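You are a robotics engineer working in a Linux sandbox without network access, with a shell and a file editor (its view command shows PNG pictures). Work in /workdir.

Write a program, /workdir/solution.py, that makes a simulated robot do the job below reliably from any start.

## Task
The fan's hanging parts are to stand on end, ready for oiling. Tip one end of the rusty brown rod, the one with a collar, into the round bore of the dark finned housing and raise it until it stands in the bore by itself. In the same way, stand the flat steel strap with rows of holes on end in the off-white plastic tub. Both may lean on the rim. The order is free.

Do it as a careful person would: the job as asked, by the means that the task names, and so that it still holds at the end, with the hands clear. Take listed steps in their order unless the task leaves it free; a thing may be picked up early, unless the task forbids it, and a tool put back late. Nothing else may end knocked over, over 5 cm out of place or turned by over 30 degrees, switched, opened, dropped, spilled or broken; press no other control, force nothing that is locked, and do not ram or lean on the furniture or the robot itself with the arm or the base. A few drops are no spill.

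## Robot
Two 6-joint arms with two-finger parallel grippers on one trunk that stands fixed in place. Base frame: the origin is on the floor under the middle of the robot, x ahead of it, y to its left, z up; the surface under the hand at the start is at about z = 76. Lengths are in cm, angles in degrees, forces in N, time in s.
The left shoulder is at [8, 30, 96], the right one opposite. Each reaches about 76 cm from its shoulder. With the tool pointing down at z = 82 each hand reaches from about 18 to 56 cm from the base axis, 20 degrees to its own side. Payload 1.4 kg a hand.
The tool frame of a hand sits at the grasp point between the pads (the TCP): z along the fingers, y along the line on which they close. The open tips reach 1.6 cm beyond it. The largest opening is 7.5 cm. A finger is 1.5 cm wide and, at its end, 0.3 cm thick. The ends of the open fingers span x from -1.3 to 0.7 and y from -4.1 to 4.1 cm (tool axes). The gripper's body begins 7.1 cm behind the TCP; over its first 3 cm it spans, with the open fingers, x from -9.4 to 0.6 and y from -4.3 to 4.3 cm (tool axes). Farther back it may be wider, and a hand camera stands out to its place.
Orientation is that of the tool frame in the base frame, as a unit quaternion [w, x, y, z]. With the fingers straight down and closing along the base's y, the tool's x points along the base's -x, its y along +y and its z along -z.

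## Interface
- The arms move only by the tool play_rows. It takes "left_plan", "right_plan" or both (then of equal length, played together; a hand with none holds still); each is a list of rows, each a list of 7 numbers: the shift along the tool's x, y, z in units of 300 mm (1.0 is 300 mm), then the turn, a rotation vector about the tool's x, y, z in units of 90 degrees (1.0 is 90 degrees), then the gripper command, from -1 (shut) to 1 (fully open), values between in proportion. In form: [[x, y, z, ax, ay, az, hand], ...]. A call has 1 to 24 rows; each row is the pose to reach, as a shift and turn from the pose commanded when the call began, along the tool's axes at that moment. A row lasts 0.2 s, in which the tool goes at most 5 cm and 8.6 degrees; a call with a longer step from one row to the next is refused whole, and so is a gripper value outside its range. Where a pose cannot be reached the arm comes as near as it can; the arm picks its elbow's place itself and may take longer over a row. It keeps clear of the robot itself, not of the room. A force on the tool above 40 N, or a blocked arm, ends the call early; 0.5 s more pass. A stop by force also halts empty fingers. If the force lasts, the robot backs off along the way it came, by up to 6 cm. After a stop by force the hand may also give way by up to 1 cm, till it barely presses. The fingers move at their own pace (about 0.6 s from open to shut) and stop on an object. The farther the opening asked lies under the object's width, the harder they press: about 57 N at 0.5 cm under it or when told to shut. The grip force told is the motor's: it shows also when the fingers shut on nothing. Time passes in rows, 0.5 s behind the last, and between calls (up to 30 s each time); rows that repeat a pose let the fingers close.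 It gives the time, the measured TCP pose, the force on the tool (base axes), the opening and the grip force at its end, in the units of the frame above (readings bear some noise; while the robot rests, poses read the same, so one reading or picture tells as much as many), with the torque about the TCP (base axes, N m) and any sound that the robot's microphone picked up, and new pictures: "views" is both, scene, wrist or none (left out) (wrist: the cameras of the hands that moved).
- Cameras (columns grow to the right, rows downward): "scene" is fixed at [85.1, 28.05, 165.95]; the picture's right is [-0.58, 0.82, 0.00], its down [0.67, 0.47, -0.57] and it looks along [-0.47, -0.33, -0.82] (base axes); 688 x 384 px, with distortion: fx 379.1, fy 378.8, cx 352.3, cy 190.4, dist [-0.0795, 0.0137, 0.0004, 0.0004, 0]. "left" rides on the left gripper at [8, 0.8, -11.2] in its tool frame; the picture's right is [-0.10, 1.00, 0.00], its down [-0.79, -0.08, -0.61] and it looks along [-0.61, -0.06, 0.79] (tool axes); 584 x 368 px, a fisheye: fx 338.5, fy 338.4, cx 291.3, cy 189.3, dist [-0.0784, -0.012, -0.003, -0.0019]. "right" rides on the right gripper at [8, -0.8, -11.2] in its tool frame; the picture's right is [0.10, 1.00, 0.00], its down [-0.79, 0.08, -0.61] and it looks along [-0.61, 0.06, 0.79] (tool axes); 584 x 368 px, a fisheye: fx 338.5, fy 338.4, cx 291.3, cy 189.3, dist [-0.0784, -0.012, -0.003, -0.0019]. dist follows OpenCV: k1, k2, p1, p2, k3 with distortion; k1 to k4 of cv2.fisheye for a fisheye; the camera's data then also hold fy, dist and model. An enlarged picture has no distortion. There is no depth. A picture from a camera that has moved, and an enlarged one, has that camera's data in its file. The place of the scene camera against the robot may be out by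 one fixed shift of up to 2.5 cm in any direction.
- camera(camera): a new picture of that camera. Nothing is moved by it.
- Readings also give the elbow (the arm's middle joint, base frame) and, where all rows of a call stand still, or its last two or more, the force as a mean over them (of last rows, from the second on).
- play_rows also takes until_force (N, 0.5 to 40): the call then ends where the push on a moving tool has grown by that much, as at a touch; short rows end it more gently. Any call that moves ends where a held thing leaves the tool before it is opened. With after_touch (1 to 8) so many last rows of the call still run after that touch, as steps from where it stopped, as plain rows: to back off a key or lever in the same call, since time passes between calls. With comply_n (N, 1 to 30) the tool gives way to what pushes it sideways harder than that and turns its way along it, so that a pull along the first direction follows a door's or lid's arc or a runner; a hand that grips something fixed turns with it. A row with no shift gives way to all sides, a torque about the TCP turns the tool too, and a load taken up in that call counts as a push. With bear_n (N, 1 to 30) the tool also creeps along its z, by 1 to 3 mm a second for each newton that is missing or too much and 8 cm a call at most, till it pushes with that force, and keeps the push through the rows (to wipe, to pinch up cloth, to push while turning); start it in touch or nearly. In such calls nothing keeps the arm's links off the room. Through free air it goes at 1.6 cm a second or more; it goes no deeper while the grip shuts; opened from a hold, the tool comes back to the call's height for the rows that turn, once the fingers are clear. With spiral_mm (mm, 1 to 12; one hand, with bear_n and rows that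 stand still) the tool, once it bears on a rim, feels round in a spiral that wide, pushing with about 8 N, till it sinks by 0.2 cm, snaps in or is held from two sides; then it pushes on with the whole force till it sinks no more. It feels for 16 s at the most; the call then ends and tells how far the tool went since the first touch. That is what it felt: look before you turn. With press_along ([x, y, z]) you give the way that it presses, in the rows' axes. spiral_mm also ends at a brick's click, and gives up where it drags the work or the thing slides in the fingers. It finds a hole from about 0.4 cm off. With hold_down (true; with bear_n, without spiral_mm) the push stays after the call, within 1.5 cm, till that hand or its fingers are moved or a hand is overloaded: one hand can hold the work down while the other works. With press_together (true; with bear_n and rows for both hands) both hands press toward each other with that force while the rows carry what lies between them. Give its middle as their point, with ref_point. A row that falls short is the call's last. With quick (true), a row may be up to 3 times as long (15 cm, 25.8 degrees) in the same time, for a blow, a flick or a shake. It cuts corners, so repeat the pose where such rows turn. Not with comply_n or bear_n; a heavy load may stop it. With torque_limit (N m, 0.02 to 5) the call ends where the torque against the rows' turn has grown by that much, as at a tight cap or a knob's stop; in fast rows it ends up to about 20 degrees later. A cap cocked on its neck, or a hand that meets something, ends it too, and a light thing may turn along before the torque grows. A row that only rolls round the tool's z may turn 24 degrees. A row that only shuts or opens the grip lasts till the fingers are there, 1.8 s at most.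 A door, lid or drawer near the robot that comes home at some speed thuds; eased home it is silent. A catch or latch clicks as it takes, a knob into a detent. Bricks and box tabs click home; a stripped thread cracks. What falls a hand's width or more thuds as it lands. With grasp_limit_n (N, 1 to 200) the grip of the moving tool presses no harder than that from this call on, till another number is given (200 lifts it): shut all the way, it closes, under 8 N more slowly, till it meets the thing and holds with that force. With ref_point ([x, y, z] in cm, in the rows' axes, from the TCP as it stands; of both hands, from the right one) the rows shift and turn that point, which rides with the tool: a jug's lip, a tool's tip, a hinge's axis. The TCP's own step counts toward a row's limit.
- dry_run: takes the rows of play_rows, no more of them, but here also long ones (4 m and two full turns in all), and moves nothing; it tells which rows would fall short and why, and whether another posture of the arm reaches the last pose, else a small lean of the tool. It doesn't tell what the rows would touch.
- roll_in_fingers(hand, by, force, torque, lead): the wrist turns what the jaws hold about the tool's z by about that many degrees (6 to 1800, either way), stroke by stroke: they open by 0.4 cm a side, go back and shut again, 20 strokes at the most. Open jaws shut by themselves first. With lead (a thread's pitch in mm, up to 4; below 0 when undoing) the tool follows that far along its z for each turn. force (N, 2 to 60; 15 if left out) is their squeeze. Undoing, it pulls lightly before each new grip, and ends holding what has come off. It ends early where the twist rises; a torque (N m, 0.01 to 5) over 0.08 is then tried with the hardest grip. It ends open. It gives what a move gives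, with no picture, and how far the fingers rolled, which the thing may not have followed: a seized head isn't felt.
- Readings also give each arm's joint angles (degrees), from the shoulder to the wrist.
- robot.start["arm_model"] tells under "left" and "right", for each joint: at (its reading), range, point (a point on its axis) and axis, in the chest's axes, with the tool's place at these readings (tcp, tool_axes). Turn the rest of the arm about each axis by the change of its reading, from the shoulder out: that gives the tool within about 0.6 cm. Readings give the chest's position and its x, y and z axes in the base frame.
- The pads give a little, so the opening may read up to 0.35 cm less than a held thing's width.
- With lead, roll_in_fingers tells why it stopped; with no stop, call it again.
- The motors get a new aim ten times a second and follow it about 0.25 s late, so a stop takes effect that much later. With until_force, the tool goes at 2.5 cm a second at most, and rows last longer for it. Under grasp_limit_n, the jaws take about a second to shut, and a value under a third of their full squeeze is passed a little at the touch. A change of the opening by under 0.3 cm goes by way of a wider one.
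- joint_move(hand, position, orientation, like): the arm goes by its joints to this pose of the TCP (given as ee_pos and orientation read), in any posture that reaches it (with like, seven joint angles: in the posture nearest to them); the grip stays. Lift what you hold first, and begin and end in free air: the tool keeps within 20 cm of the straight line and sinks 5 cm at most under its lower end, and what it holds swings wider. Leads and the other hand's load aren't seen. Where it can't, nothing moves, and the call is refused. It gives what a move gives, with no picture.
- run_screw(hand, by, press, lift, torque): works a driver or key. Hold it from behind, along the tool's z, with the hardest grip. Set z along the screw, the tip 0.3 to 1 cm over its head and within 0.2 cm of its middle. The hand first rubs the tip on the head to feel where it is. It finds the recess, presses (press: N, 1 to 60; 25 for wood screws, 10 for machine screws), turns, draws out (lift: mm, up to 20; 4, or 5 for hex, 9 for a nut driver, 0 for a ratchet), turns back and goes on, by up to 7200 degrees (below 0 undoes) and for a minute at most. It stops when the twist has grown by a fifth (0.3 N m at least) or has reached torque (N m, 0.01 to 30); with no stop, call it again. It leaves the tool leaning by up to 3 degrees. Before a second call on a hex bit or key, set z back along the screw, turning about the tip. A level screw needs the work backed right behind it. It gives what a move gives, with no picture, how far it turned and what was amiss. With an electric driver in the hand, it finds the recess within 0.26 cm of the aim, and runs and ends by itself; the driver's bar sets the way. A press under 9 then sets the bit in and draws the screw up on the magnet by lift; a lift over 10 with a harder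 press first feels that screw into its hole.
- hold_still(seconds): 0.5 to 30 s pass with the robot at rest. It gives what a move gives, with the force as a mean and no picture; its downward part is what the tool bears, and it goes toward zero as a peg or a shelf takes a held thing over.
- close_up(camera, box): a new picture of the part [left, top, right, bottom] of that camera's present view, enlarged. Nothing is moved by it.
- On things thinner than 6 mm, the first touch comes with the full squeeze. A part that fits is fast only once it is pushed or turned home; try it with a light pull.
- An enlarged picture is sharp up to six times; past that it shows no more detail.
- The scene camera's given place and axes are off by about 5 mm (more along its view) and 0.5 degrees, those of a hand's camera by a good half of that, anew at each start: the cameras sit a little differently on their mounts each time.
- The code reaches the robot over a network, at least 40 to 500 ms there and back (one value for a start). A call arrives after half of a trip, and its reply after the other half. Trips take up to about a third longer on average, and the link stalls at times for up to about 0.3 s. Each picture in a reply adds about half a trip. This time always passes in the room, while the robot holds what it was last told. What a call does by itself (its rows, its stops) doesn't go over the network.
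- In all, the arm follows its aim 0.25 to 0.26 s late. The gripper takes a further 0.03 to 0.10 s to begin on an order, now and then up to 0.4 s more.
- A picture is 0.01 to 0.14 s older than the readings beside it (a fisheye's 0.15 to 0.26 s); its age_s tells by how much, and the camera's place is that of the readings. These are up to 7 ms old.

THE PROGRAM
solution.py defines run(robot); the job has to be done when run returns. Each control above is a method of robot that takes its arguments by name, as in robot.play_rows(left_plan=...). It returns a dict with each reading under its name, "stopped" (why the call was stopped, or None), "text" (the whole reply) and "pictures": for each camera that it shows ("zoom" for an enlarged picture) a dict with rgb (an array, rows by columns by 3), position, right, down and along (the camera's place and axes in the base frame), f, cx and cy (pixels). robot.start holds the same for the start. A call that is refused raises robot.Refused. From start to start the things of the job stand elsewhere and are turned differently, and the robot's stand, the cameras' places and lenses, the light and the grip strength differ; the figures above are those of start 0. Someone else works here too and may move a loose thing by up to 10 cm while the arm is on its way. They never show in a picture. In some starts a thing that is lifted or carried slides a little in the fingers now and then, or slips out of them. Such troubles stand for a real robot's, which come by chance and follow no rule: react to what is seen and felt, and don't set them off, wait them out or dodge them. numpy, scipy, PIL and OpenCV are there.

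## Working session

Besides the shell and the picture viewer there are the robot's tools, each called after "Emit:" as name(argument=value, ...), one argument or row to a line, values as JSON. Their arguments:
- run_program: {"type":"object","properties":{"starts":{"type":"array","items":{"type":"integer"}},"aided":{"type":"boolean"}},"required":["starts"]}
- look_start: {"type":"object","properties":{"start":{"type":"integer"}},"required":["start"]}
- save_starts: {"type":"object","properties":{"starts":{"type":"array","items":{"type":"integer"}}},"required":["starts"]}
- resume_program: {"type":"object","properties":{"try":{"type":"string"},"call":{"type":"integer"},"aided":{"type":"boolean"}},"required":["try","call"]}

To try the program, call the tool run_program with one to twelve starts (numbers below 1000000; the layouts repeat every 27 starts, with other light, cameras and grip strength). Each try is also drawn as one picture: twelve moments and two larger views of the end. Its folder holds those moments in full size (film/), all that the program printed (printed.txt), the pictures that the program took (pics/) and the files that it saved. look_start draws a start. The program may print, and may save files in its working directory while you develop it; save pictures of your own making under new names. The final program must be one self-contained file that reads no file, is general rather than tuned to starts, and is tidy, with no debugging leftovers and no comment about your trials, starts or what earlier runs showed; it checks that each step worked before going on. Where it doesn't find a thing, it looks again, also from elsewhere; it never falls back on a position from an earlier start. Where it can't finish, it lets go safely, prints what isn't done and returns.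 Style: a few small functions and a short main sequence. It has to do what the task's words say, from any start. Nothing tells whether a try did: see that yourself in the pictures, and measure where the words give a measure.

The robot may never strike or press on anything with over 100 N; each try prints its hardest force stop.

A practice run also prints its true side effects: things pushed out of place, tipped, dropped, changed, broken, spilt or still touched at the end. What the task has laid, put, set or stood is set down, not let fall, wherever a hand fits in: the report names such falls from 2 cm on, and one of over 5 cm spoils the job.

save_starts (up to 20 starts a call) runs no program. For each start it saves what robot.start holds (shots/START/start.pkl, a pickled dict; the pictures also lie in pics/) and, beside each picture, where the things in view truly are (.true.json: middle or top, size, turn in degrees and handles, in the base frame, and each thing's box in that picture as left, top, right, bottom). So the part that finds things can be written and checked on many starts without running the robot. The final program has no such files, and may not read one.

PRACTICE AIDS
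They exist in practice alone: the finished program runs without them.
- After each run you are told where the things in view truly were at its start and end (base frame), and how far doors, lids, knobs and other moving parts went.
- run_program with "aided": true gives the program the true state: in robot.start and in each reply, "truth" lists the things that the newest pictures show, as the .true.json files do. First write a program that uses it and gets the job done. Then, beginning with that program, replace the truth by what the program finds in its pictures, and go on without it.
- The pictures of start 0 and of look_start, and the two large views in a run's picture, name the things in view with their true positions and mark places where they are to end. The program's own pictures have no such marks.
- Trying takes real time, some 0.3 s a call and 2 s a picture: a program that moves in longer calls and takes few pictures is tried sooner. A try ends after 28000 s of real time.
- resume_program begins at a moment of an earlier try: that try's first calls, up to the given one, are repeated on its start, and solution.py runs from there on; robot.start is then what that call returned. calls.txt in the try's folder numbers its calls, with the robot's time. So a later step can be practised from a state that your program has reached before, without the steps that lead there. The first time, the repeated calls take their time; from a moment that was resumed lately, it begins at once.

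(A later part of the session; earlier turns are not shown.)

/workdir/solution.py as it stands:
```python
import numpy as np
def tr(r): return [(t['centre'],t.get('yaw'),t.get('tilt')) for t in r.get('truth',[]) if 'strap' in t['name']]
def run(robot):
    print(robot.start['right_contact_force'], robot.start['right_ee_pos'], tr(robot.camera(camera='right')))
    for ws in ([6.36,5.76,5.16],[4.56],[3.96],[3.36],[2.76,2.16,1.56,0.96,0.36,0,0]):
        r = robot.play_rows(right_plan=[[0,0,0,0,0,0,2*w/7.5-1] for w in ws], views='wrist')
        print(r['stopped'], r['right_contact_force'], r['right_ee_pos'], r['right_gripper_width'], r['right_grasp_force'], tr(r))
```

```bash
cd /workdir; ls; cat build.sh; wc -l src/*; diff -r src dev/src_v9 && echo same
```

```text
__pycache__
build.sh
dev
lg.sh
mk.py
pics
runs
shots
solution.py
src
start0
tab.py
win.sh
#!/bin/bash
# build.sh [dev [experiment.py]] : concatenates src parts into solution.py (dev adds the logging tail)
cd /workdir; cat src/p*.py > solution.py; cp solution.py dev/work.py
[ "$1" = dev ] && cat dev/tail.py $2 >> solution.py
python3 -m py_compile solution.py && wc -l solution.py
  297 src/p1_robot.py
  152 src/p2_view.py
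  178 src/p3_find.py
  133 src/p4_world.py
  307 src/p5_plan.py
  331 src/p6_job.py
 1398 total
same
```

```bash
cd /workdir; cat src/p6*.py
```

```text
# ---------------------------------------------------------------- looking

LOOKOUTS = ((-5, 0), (-50, 0), (-15, -110), (5, 110), (40, 0))
PARKED = 85


def go(world, arm, tool):
    """Swing to a tool pose through free air; the other arm gets out of the way first."""
    park(world, world.arms["left" if arm.hand == "right" else "right"])
    arm.swing(route(world, arm, inverse(arm.hand, tool)[0]))


def park(world, arm):
    if np.abs(arm.angles() - lookout(arm.hand, PARKED)).max() > 10:
        arm.swing(route(world, arm, lookout(arm.hand, PARKED)))


def raise_hands(world):
    for arm in world.arms.values():
        arm.move(shift(z=10) @ arm.pose())


def locate(world, views, thing):
    """A thing's pose anywhere on the bench, or None."""
    fit, pose = find(views, thing, shift(z=thing.z), WORKSPACE, lambda points: -1.0 * (lookup(world.off_bench, points) > 14))
    found = fit > thing.least_fit
    if thing in VESSEL and fit < 0.7:
        lying = shown(views, thing, pose[None])[0] + 0.2 if found else 0
        stood = standing(views, thing, world.places[VESSEL[thing]]) if VESSEL[thing] in world.places else 0
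        better, fallen = find_fallen(views, thing, lambda points: (lookup(world.off_bench, points) < 14) & (world.room(points)[0] > -1))
        heights = apply(fallen, spine(thing))[:, 2] - thing.z
        credible = heights.min() > -2 and (heights.max() > 2 or not found) and not world.in_vessel(thing, fallen)
        if credible and better > max(0.25, lying, stood):
            found, pose = True, fallen
    if found:
        return collar_first(views, pose) if thing is ROD else pose


def survey(world, turn):
    """Look over the bench with all cameras, find the job's things and chart the rest."""
    views = []
    for arm in world.arms.values():
        for q in [lookout(arm.hand, outward + turn, roll) for outward, roll in LOOKOUTS] + [lookout(arm.hand, PARKED)]:
            if arm_room(world, arm.hand, q, OPEN, (), True)[0] > 4:
                arm.opening = SHUT
                go(world, arm, forward(arm.hand, q))
                views.append(world.snap(arm.hand))
    views += world.tiles()
    world.views, world.matches = [], []
    world.register(views, rough=True)
    world.outline_bench()
    for thing, vessel in VESSEL.items():
        for wanted in (vessel, thing) if thing not in world.stood else ():
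            world.places.pop(wanted, None)
            pose = locate(world, views, wanted)
            if pose is not None:
                world.places[wanted] = pose
    world.chart(views)


def look_again(world, thing, arm=None):
    """Look for a thing near its known place with the scene camera, and the arm's. Returns how far it has moved, or None."""
    known = world.places[thing]
    views = world.zoom_on(known, thing.half_length + 17)
    if arm:
        views.append(world.snap(arm.hand))
        world.register(views)
    if propped(thing, known):
        return 0
    fit, pose = find(views, thing, known, square(12), nearness(known, 0.006))
    moved = apart(thing, pose, known)
    if fit > thing.least_fit * (0.7 if moved < 2.5 and arm else 1):
        world.places[thing] = pose
        return moved


def look_at_load(world, arm):
    """Learn from the hand's camera how the load now sits in the fingers. Returns how far it has swung since the last look."""
    check_hold(arm)
    load, known = arm.load, arm.load.swing
    if not load.aslant:
        swing = known + swung(world.snap(arm.hand), load.thing, arm.reading() @ inv(load.tool) @ shift(x=-load.offset))
        load.swing = swing * np.clip((swing - 4) / 10, 0, 1)    # small readings are mostly noise
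    return abs(load.swing - known)


def standing(views, thing, place):
    """How well the views show the thing on end in its vessel, whichever way it leans."""
    vessel = VESSEL[thing]
    leaning, tilt = grid(range(0, 360, 10), np.linspace(0, np.degrees(np.arctan2(2 * vessel.play, vessel.depth)), 12)).reshape(-1, 2).T
    return refine(views, thing, Stand(thing, leaning, leaning, tilt, tilt).pose(place, 0), vessel.depth - 1)[0]


def check_standing(world, thing):
    """See that the thing stands in its vessel; where the scene camera leaves doubt, a hand's looks from up to three sides."""
    place, bearings, views = world.places[VESSEL[thing]], [], []
    arm = world.arms["left" if place[1, 3] > 0 else "right"]
    world.stood.discard(thing)
    while not any(standing([view], thing, place) > 0.35 for view in views + world.zoom_on(place, 22)):
        if len(bearings) == 3:
            raise Trouble(f"the {thing.name} is not seen standing in the {VESSEL[thing].name}")
        tool, bearing = vantage(world, arm, origin(place), bearings)
        bearings.append(bearing)
        arm.opening = SHUT
        go(world, arm, tool)
        views = [world.snap(arm.hand)]
        world.register(views)
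    world.stood.add(thing)


# ---------------------------------------------------------------- handling

def check_hold(arm):
    if not arm.holding():
        raise Slip(f"the {arm.hand} hand does not hold the {arm.load.thing.name}")


def approach(world, arm, grasp):
    """Bring the fingers close over a lying thing. False if it is no longer where the grasp was planned."""
    thing, arm.opening = grasp.thing, grasp.opening
    go(world, arm, grasp_pose(world, grasp) @ shift(z=-HOVER))
    for height in (HOVER, HOVER / 2):
        arm.settle(grasp_pose(world, grasp) @ shift(z=-height))
        moved = look_again(world, thing, arm)
        if moved is None:
            raise Trouble(f"the {thing.name} is no longer seen")
        if moved > 2.5:
            return False
    arm.settle(grasp_pose(world, grasp) @ shift(z=-HOVER / 2))
    return True


def nudge(world, arm, grasp, spot):
    """Push a thing by its end along the bench."""
    start, touching = world.places[grasp.thing], replace(grasp, flat=shift(x=2.2) @ grasp.flat)
    arm.settle(grasp.on(start))
    for place in between(start, spot, np.linspace(0, 1, 7)):
        arm.move(touching.on(place))
    arm.move(shift(z=HOVER) @ grasp.on(spot))
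    world.places[grasp.thing] = spot


def touch(world, arm, grasp):
    """Lower the fingers until they bear lightly on the bench or the thing. Returns how far short of the plan that is."""
    thing = grasp.thing
    tool, place = grasp_pose(world, grasp), world.places[thing]
    height = arm.sink(lambda height: tool @ shift(z=-height), HOVER / 2, place[:3, 2], -0.7 if propped(thing, place) else -6)
    if height > 1.5:
        raise Trouble(f"the fingers met something over the {thing.name}")
    arm.relax(1 - 12 / max(arm.read("contact_force")[2], 12))
    return height


def pick(world, arm, grasp):
    short = touch(world, arm, grasp) * propped(grasp.thing, world.places[grasp.thing])
    arm.grip(0)
    arm.load = replace(grasp, flat=grasp.flat @ shift(z=-short))
    check_hold(arm)


def lift(world, arm):
    """Raise the load until all of it is clear of the bench and the vessels."""
    for _ in range(3):
        if world.room(outline(arm.load, arm.pose()), [arm.load.thing], True)[0].min() > 3.5:
            return
        arm.move(shift(z=HOVER + 1) @ arm.pose())
        look_at_load(world, arm)


def release(arm, width, back):
    arm.relax()
    arm.load = None
    arm.grip(width)
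    arm.move(arm.pose() @ shift(z=-back))


def slide(world, arm, grasp, spot):
    """Draw a thing along the bench, gripped or under the fingertips."""
    start = world.places[grasp.thing]
    (touch if grasp.pushing else pick)(world, arm, grasp)
    level = shift(z=arm.pose()[2, 3] + (0 if grasp.pushing else 0.4) - grasp.on(start)[2, 3])
    for place in between(start, spot, np.linspace(0, 1, int(apart(grasp.thing, start, spot) / 2) + 2)):
        arm.move(level @ grasp.on(place))
    release(arm, grasp.opening, HOVER)
    world.places[grasp.thing] = spot


def put_down(world, arm, spot):
    """Carry the load to the spot and lay it on the bench; an end that hangs low touches first and is pushed back up."""
    load, tool = arm.load, arm.load.on(spot)
    height = HOVER + load.thing.z - outline(load, tool)[:, 2].min()
    go(world, arm, shift(z=height) @ tool)
    arm.settle(shift(z=height) @ tool)
    check_hold(arm)
    height = arm.sink(lambda height: shift(z=height) @ tool, height)
    if height > 1.2:
        arm.grip(2 * load.thing.half_width - 0.1)
        arm.relax()
        arm.sink(lambda height: shift(z=height) @ tool, arm.pose()[2, 3] - tool[2, 3])
    release(arm, load.opening, HOVER)
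    world.places[load.thing] = spot


def hover(world, arm):
    """Bring the load's foot over the vessel, looking until neither has moved. Returns the way in."""
    vessel, glanced = VESSEL[arm.load.thing], False
    for _ in range(5):
        cost, stand = best_stand(world, arm.load)
        if cost >= IMPOSSIBLE:
            break
        go(world, arm, stand.pose(world.places[vessel], vessel.depth + 6) @ arm.load.tool)
        moved, turned = look_again(world, vessel), look_at_load(world, arm)
        if moved is None and not glanced:
            go(world, arm, vantage(world, arm, origin(world.places[vessel]))[0])
            glanced = True
            if look_again(world, vessel, arm) is None:
                raise Trouble(f"the {vessel.name} is no longer seen")
        elif (moved or 0) < 2.5 and turned < 7:
            return stand
    raise Trouble(f"the {arm.load.thing.name} is not brought over the {vessel.name}")


def insert(world, arm):
    """Tip the load's foot into its vessel, raise it while it goes down to the floor, and let go."""
    thing, stand = arm.load.thing, hover(world, arm)
    vessel = VESSEL[thing]
    top = vessel.depth + 5

    def tool_at(height):
        return stand.pose(world.places[vessel], height) @ arm.load.tool

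    arm.settle(tool_at(top))
    check_hold(arm)
    if arm.sink(tool_at, top) > vessel.depth - 3.5:
        raise Trouble(f"the {thing.name} does not go into the {vessel.name}")
    leave_standing(world, arm)


def leave_standing(world, arm):
    check_hold(arm)
    del world.places[arm.load.thing]
    release(arm, 2 * arm.load.thing.half_width + 2.4, 12)


def set_down(world, arm):
    """Be rid of a raised load: in its vessel if it is well inside, or else on the bench."""
    tool = arm.pose()
    if world.in_vessel(arm.load.thing, tool @ inv(arm.load.tool)):
        arm.sink(lambda height: shift(z=height - 10) @ tool, 10)
        leave_standing(world, arm)
    else:
        lift(world, arm)
        put_down(world, arm, resting_place(world, arm.load))


def let_go(world, arm):
    """After trouble: set down what the hand has raised, open the fingers and draw clear."""
    for _ in range(3):
        try:
            if arm.holding() and arm.pose()[2, 3] > TABLE + 4:
                set_down(world, arm)
            elif arm.load or arm.pose()[2, 3] < TABLE + HOVER:
                release(arm, max(arm.read("gripper_width"), 5), HOVER)
            return
        except (Trouble, world.robot.Refused) as trouble:
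            print(trouble)


# ---------------------------------------------------------------- the job

def handle(world, arm, grasp, spot):
    """Take a thing to the spot, or with none into its vessel."""
    if not approach(world, arm, grasp):
        return
    if grasp.pushing and grasp.thing is ROD:
        return nudge(world, arm, grasp, spot)
    if slides(world, grasp):
        return slide(world, arm, grasp, spot)
    pick(world, arm, grasp)
    lift(world, arm)
    if spot is None:
        insert(world, arm)
    else:
        put_down(world, arm, spot)


def stand_up(world, thing):
    """Move a lying thing about until one hand can take it to its vessel, and stand it there."""
    if VESSEL[thing] not in world.places:
        raise Trouble(f"the {VESSEL[thing].name} is not found")
    for _ in range(7):
        if thing not in world.places:
            return check_standing(world, thing)
        grasp, spot = plan(world, thing)
        arm = world.arms[grasp.hand]
        try:
            handle(world, arm, grasp, spot)
        except Trouble as trouble:
            world.setbacks[thing, grasp.hand, grasp.turned, grasp.offset] += 0.5 if isinstance(trouble, Slip) else 3
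            raise
    raise Trouble(f"the {thing.name} could not be brought within reach")


def attempt(world, step, *arguments):
    """Whether a step went through; if not, the hands let go safely."""
    try:
        step(world, *arguments)
        return True
    except (Trouble, world.robot.Refused) as trouble:
        print(trouble)
        world.patience -= 0.4 if isinstance(trouble, Slip) else 1
        for arm in world.arms.values():
            let_go(world, arm)
        return False


def run(robot):
    world, surveyed = World(robot), False
    attempt(world, raise_hands)
    turns = itertools.cycle((0, 12, -12, 6, -6))
    while world.patience > 0 and world.stood != set(VESSEL):
        for thing in [thing for thing in VESSEL if thing not in world.stood]:
            surveyed = (surveyed or attempt(world, survey, next(turns))) and attempt(world, stand_up, thing)
        if world.stood == set(VESSEL):
            surveyed = all(attempt(world, check_standing, thing) for thing in VESSEL)
    for arm in world.arms.values():
        attempt(world, park, arm)
    for thing, vessel in VESSEL.items():
        print(f"{'Done' if thing in world.stood else 'NOT done'}: the {thing.name} in the {vessel.name}.")
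```

```bash
cd /workdir; cat src/p1*.py
```

```text
"""Stand the rod in the finned housing and the slotted strap in the plastic tub.

Lengths are in cm and angles in degrees; a pose is a 4x4 matrix in the robot's base frame.
"""
import itertools
from collections import Counter
from dataclasses import dataclass, replace

import cv2
import numpy as np
from scipy import ndimage
from scipy.optimize import least_squares
from scipy.spatial import KDTree
from scipy.spatial.distance import cdist
from scipy.spatial.transform import Rotation

TABLE = 76.0


class Trouble(Exception):
    """A step did not go as planned."""


class Slip(Trouble):
    """A thing has left the fingers."""


# ---------------------------------------------------------------- geometry

inv = np.linalg.inv
norm = np.linalg.norm


def shift(x=0.0, y=0.0, z=0.0):
    offset = np.stack(np.broadcast_arrays(x, y, z), -1)
    pose = np.tile(np.eye(4), offset.shape[:-1] + (1, 1))
    pose[..., :3, 3] = offset
    return pose


def spin(axis, degrees):
    angle = np.radians(degrees)
    i, j = {"x": (1, 2), "y": (2, 0), "z": (0, 1)}[axis]
    pose = np.tile(np.eye(4), np.shape(angle) + (1, 1))
    pose[..., i, i] = pose[..., j, j] = np.cos(angle)
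    pose[..., j, i], pose[..., i, j] = np.sin(angle), -np.sin(angle)
    return pose


def to_pose(twist):
    """The pose that six numbers give: a shift and a rotation vector."""
    pose = shift(*twist.T[:3])
    pose[..., :3, :3] = Rotation.from_rotvec(twist[..., 3:], degrees=True).as_matrix()
    return pose


def to_twist(pose):
    return np.r_[pose[:3, 3], Rotation.from_matrix(pose[:3, :3]).as_rotvec(degrees=True)]


def origin(pose):
    return pose[..., :3, 3]


def apply(pose, points):
    return points @ np.swapaxes(pose[..., :3, :3], -1, -2) + pose[..., None, :3, 3]


def grid(*axes):
    return np.stack(np.meshgrid(*axes, indexing="ij"), -1)


def box(xs, ys, zs, count=2):
    return grid(*(np.linspace(*span, count) for span in (xs, ys, zs))).reshape(-1, 3)


def circle(radius, count):
    angle = np.arange(count) * 2 * np.pi / count
    return radius * np.c_[np.cos(angle), np.sin(angle), 0 * angle]


# ---------------------------------------------------------------- the robot's build

SIDE = {"left": 1, "right": -1}
UPPER_ARM, FOREARM, WRIST_LINK, KINK = 26.4, 25.2, 7.4, 13.77
WRIST = np.array([-4.37, 0.0, -16.64])
WRIST_MOTOR = shift(x=-6)
JOINT_LOW = np.array([-140, -88, 13.8, -88, -88, -118])
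JOINT_HIGH = np.array([140, 118, 175, 88, 88, 118])
GIVE = np.array([0, 0.06, 0.07, 0.51, 0.57, 0.57])      # how far 1 kg on a lever of 1 cm bends each joint
PLINTH = np.array([[-10, 16], [-44.5, 44.5], [80, 86]])
COLUMN = np.array([[-2.5, 2.5], [-2.5, 2.5], [86, 150]])
SHOULDERS = [np.array([[2, 10], [y - 4, y + 4], [86, 100]]) for y in (30, -30)]
FINGERTIP = np.array([-0.3, 0.0, 1.6])
OPEN = 7.5


def arm_base(hand):
    return np.array([6.0, 30.0 * SIDE[hand], 96.0])


def links(hand, q):
    """Poses of shoulder, elbow, forearm's end, wrist and tool at the joint angles q."""
    q = np.moveaxis(np.asarray(q, float), -1, 0)
    shoulder = shift(*arm_base(hand)) @ spin("z", q[0]) @ shift(x=2) @ spin("y", q[1])
    elbow = shoulder @ shift(z=UPPER_ARM) @ spin("y", q[2] - KINK)
    forearm = elbow @ shift(z=FOREARM) @ spin("y", q[3] + KINK)
    wrist = forearm @ shift(z=WRIST_LINK)
    tool = wrist @ spin("x", -q[4]) @ spin("z", -q[5]) @ shift(*-WRIST)
    return shoulder, elbow, forearm, wrist, tool


def forward(hand, q):
    return links(hand, q)[-1]


def inverse(hand, tool):
    """Joint angles for a tool pose, and the room (about cm) left to the arm's limits."""
    x, y, z = np.moveaxis(origin(tool @ shift(*WRIST)) - arm_base(hand), -1, 0)
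    yaw = np.degrees(np.arctan2(y, x))
    turned = spin("z", -yaw) @ tool
    side = np.degrees(np.arcsin(np.clip(turned[..., 1, 2], -1, 1)))
    pitch = (np.degrees(np.arctan2(turned[..., 0, 2], turned[..., 2, 2])) + 45) % 360 - 45
    roll = np.degrees(np.arctan2(-turned[..., 1, 0], turned[..., 1, 1]))
    out = np.hypot(x, y) - 2 - WRIST_LINK * np.sin(np.radians(pitch))
    up = z - WRIST_LINK * np.cos(np.radians(pitch))
    span = np.hypot(out, up)
    bend = np.arccos(np.clip((span**2 - UPPER_ARM**2 - FOREARM**2) / (2 * UPPER_ARM * FOREARM), -1, 1))
    shoulder = np.degrees(np.arctan2(out, up) - np.arctan2(FOREARM * np.sin(bend), UPPER_ARM + FOREARM * np.cos(bend)))
    elbow = np.degrees(bend) + KINK
    q = np.stack([yaw, shoulder, elbow, pitch - shoulder - elbow, side, roll], -1)
    to_limits = np.minimum(q - JOINT_LOW, JOINT_HIGH - q).min(-1)
    return q, np.min([UPPER_ARM + FOREARM - span, to_limits / 4, np.hypot(x, y) / 2 - 4], 0)


def within_reach(hand, tool):
    return forward(hand, inverse(hand, tool)[0].clip(JOINT_LOW + (0, 0, 4, 0, 0, 0), JOINT_HIGH))


def sag(hand, q, load):
    """By how much the weight of a held thing bends each joint."""
    if load is None:
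        return 0 * q
    heights = (forward(hand, q[..., None, :] + np.eye(7, 6, -1)) @ inv(load.tool))[..., 2, 3]
    return load.thing.mass * GIVE * np.degrees(heights[..., :1] - heights[..., 1:])


def hand_parts(width):
    """The fingers, body, motor, camera and camera stalk as convex point sets in the tool frame."""
    parts = []
    for side in (1, -1):
        tip = box((-1.2, 0.6), (side * width / 2, side * (width / 2 + 0.4)), (1.6, 1.6))
        root = box((-9.4, 0.6), (side * width / 2, side * (width / 2 + 2.7)), (-7.1, -7.1))
        parts.append(np.concatenate([tip + (root - tip) * share for share in np.linspace(0, 1, 4)]))
    return parts + [box((-9.4, 0.6), (-4.4, 4.4), (-10.1, -7.1), 3), box((-7.9, -0.9), (-3.5, 3.5), (-20, -10), 3),
                    box((7.4, 11.2), (-2.5, 2.5), (-14.8, -11.2)), box((0, 7.4), (-1, 1), (-14.5, -12.5))]


def arm_parts(hand, q, width):
    """The whole arm as convex point sets in the base frame."""
    *joints, tool = links(hand, q)
    joints = [arm_base(hand) - (0, 0, 6)] + [origin(joint) for joint in (*joints, joints[-1] @ WRIST_MOTOR)]
    ball = np.concatenate([apply(spin("y", turn), circle(5, 8)) for turn in (0, 45, 90, 135)])
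    limbs = [(np.linspace(a, b, 4)[:, None] + ball).reshape(-1, 3) for a, b in zip(joints, joints[1:])]
    return limbs + [apply(tool, part) for part in hand_parts(width)]


# ---------------------------------------------------------------- moving an arm

class Arm:
    """One arm. Goals are true poses: the sag and the joint errors that the cameras reveal are allowed for."""

    def __init__(self, robot, hand):
        self.robot, self.hand, self.reply = robot, hand, robot.start
        self.aim = self.reading()
        self.opening = OPEN
        self.error = np.zeros(6)
        self.load = None

    def read(self, name):
        return self.reply[f"{self.hand}_{name}"]

    def reading(self):
        pose = shift(*self.read("ee_pos"))
        pose[:3, :3] = Rotation.from_quat(np.roll(self.read("orientation"), -1)).as_matrix()
        return pose

    def angles(self):
        return inverse(self.hand, self.reading())[0]

    def pose(self):
        return forward(self.hand, self.angles() + self.error)

    def holding(self):
        return self.load is not None and -0.6 < self.read("gripper_width") - 2 * self.load.thing.half_width < 1.4

    def play(self, path, pace=(4.7, 8.3)):
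        """Command poses one after the other, at most so many cm and degrees a row. Returns whether all were allowed."""
        poses, path = [], within_reach(self.hand, np.array(path))
        for start, end in zip([self.aim, *path], path):
            twist = to_twist(inv(start) @ end)
            count = int(max(norm(twist.reshape(2, 3), axis=1) / pace)) + 1
            poses += [start @ to_pose(twist * n / count) for n in range(1, count + 1)]
        # Rows that end with the arm far under their aim count as blocked, so there it goes by its joints instead.
        rows = max((n for n, pose in enumerate(poses[:24], 1) if self.droop(pose) < 5), default=0)
        part, rest = poses[:rows or 4], poses[rows or 4:]
        if rows or not self.joint_move(part[-1]):
            self.play_rows(part, self.opening)
        allowed = self.went_well()
        return (not rest or self.play(rest, pace)) and allowed

    def droop(self, pose):
        q = inverse(self.hand, pose)[0]
        return pose[2, 3] - forward(self.hand, q + sag(self.hand, q, self.load))[2, 3]

    def play_rows(self, poses, openings):
        twists = [to_twist(inv(self.aim) @ pose) / np.repeat([30, 90], 3) for pose in poses]
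        rows = np.c_[twists, 2 * np.broadcast_to(openings, len(poses)) / OPEN - 1]
        self.reply, self.aim = self.robot.play_rows(**{self.hand + "_plan": rows.tolist()}), poses[-1]

    def joint_move(self, pose):
        place, turn = origin(pose).tolist(), np.roll(Rotation.from_matrix(pose[:3, :3]).as_quat(), 1).tolist()
        try:
            self.reply = self.robot.joint_move(hand=self.hand, position=place, orientation=turn, like=self.read("joint angles"))
        except self.robot.Refused:
            return False
        self.aim = pose
        return True

    def went_well(self):
        """Whether the last call ran as asked. If not, the commanded pose is stated anew, so that the arm stays where it is."""
        stopped = self.reply["stopped"]
        if not stopped and "short by" not in self.reply["text"]:
            return True
        self.restate()
        if stopped:
            raise (Slip if "left the tool" in stopped else Trouble)(stopped)
        return False

    def restate(self):
        self.aim = within_reach(self.hand, forward(self.hand, self.angles() - self.holding() * sag(self.hand, self.angles(), self.load)))
        self.joint_move(self.aim)

    def grip(self, opening):
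        """Open the fingers, or shut them gently."""
        self.opening = min(opening, OPEN)
        self.play_rows([self.aim] * 13, np.maximum(self.read("gripper_width") - 0.6 * np.arange(1, 14), self.opening))
        self.went_well()

    def relax(self, share=1.0):
        """Take back that share of the push on what the hand touches."""
        self.play([self.aim @ to_pose(share * to_twist(inv(self.aim) @ self.reading()))])

    def miss(self, goal):
        """How many cm and degrees the hand is from the goal."""
        return norm(to_twist(inv(self.pose()) @ goal).reshape(2, 3), axis=1)

    def move(self, goal):
        """Go straight by what the joints lack to the goal."""
        lack = inverse(self.hand, goal)[0] - self.angles() - self.error
        return self.play([forward(self.hand, inverse(self.hand, self.aim)[0] + lack)], pace=(1.5, 4))

    def settle(self, goal):
        """Move until the soft joints have really brought the hand to the goal."""
        for _ in range(6):
            if all(self.miss(goal) < (0.3, 1)):
                return
            self.move(goal)
        if any(self.miss(goal) > (2, 6)):
            raise Trouble(f"the {self.hand} hand does not get to its goal")

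    def swing(self, stations):
        """Go by the joints through the stations, easing in and out."""
        knots = np.r_[[inverse(self.hand, self.aim)[0]], stations - self.error - sag(self.hand, stations, self.load)]
        poses = forward(self.hand, np.concatenate([np.linspace(a, b, 400) for a, b in zip(knots, knots[1:])]))
        steps = inv(poses[:-1]) @ poses[1:]
        turns = np.degrees(Rotation.from_matrix(steps[:, :3, :3]).magnitude())
        rows = np.cumsum(np.maximum(norm(origin(steps), axis=1) / 4, turns / 7)) * (1.5 if self.load else 1)
        ends = np.linspace(0, 1, int(1.25 * rows[-1]) + 3)[1:]
        ends = (ends - 0.2 * np.sin(2 * np.pi * ends) / (2 * np.pi)) * rows[-1]
        self.play([*poses[1:][np.searchsorted(rows, ends[:-1])], poses[-1], poses[-1]])

    def sink(self, pose_at, height, up=(0, 0, 1), deepest=-6):
        """Follow poses of falling height, which should meet a floor at 0, until the hand is borne up. Returns the height."""
        for _ in range(40):
            borne = origin(self.reading() - self.aim) @ up
            if borne > 1.6 or norm(self.read("contact_force")) > 20 or height < deepest:
                break
            lower = height - np.clip(max(height, -borne) / 3, 0.5, 3)
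            goal = pose_at(lower)
            allowed = self.move(goal)
            height = lower + (height - lower) * (origin(self.pose() - goal) @ up) / (origin(pose_at(height) - goal) @ up)
            if any(self.miss(pose_at(height)) > (3, 8)):
                raise Trouble(f"the {self.hand} hand was pushed aside")
            if not allowed:
                break
        return height
```

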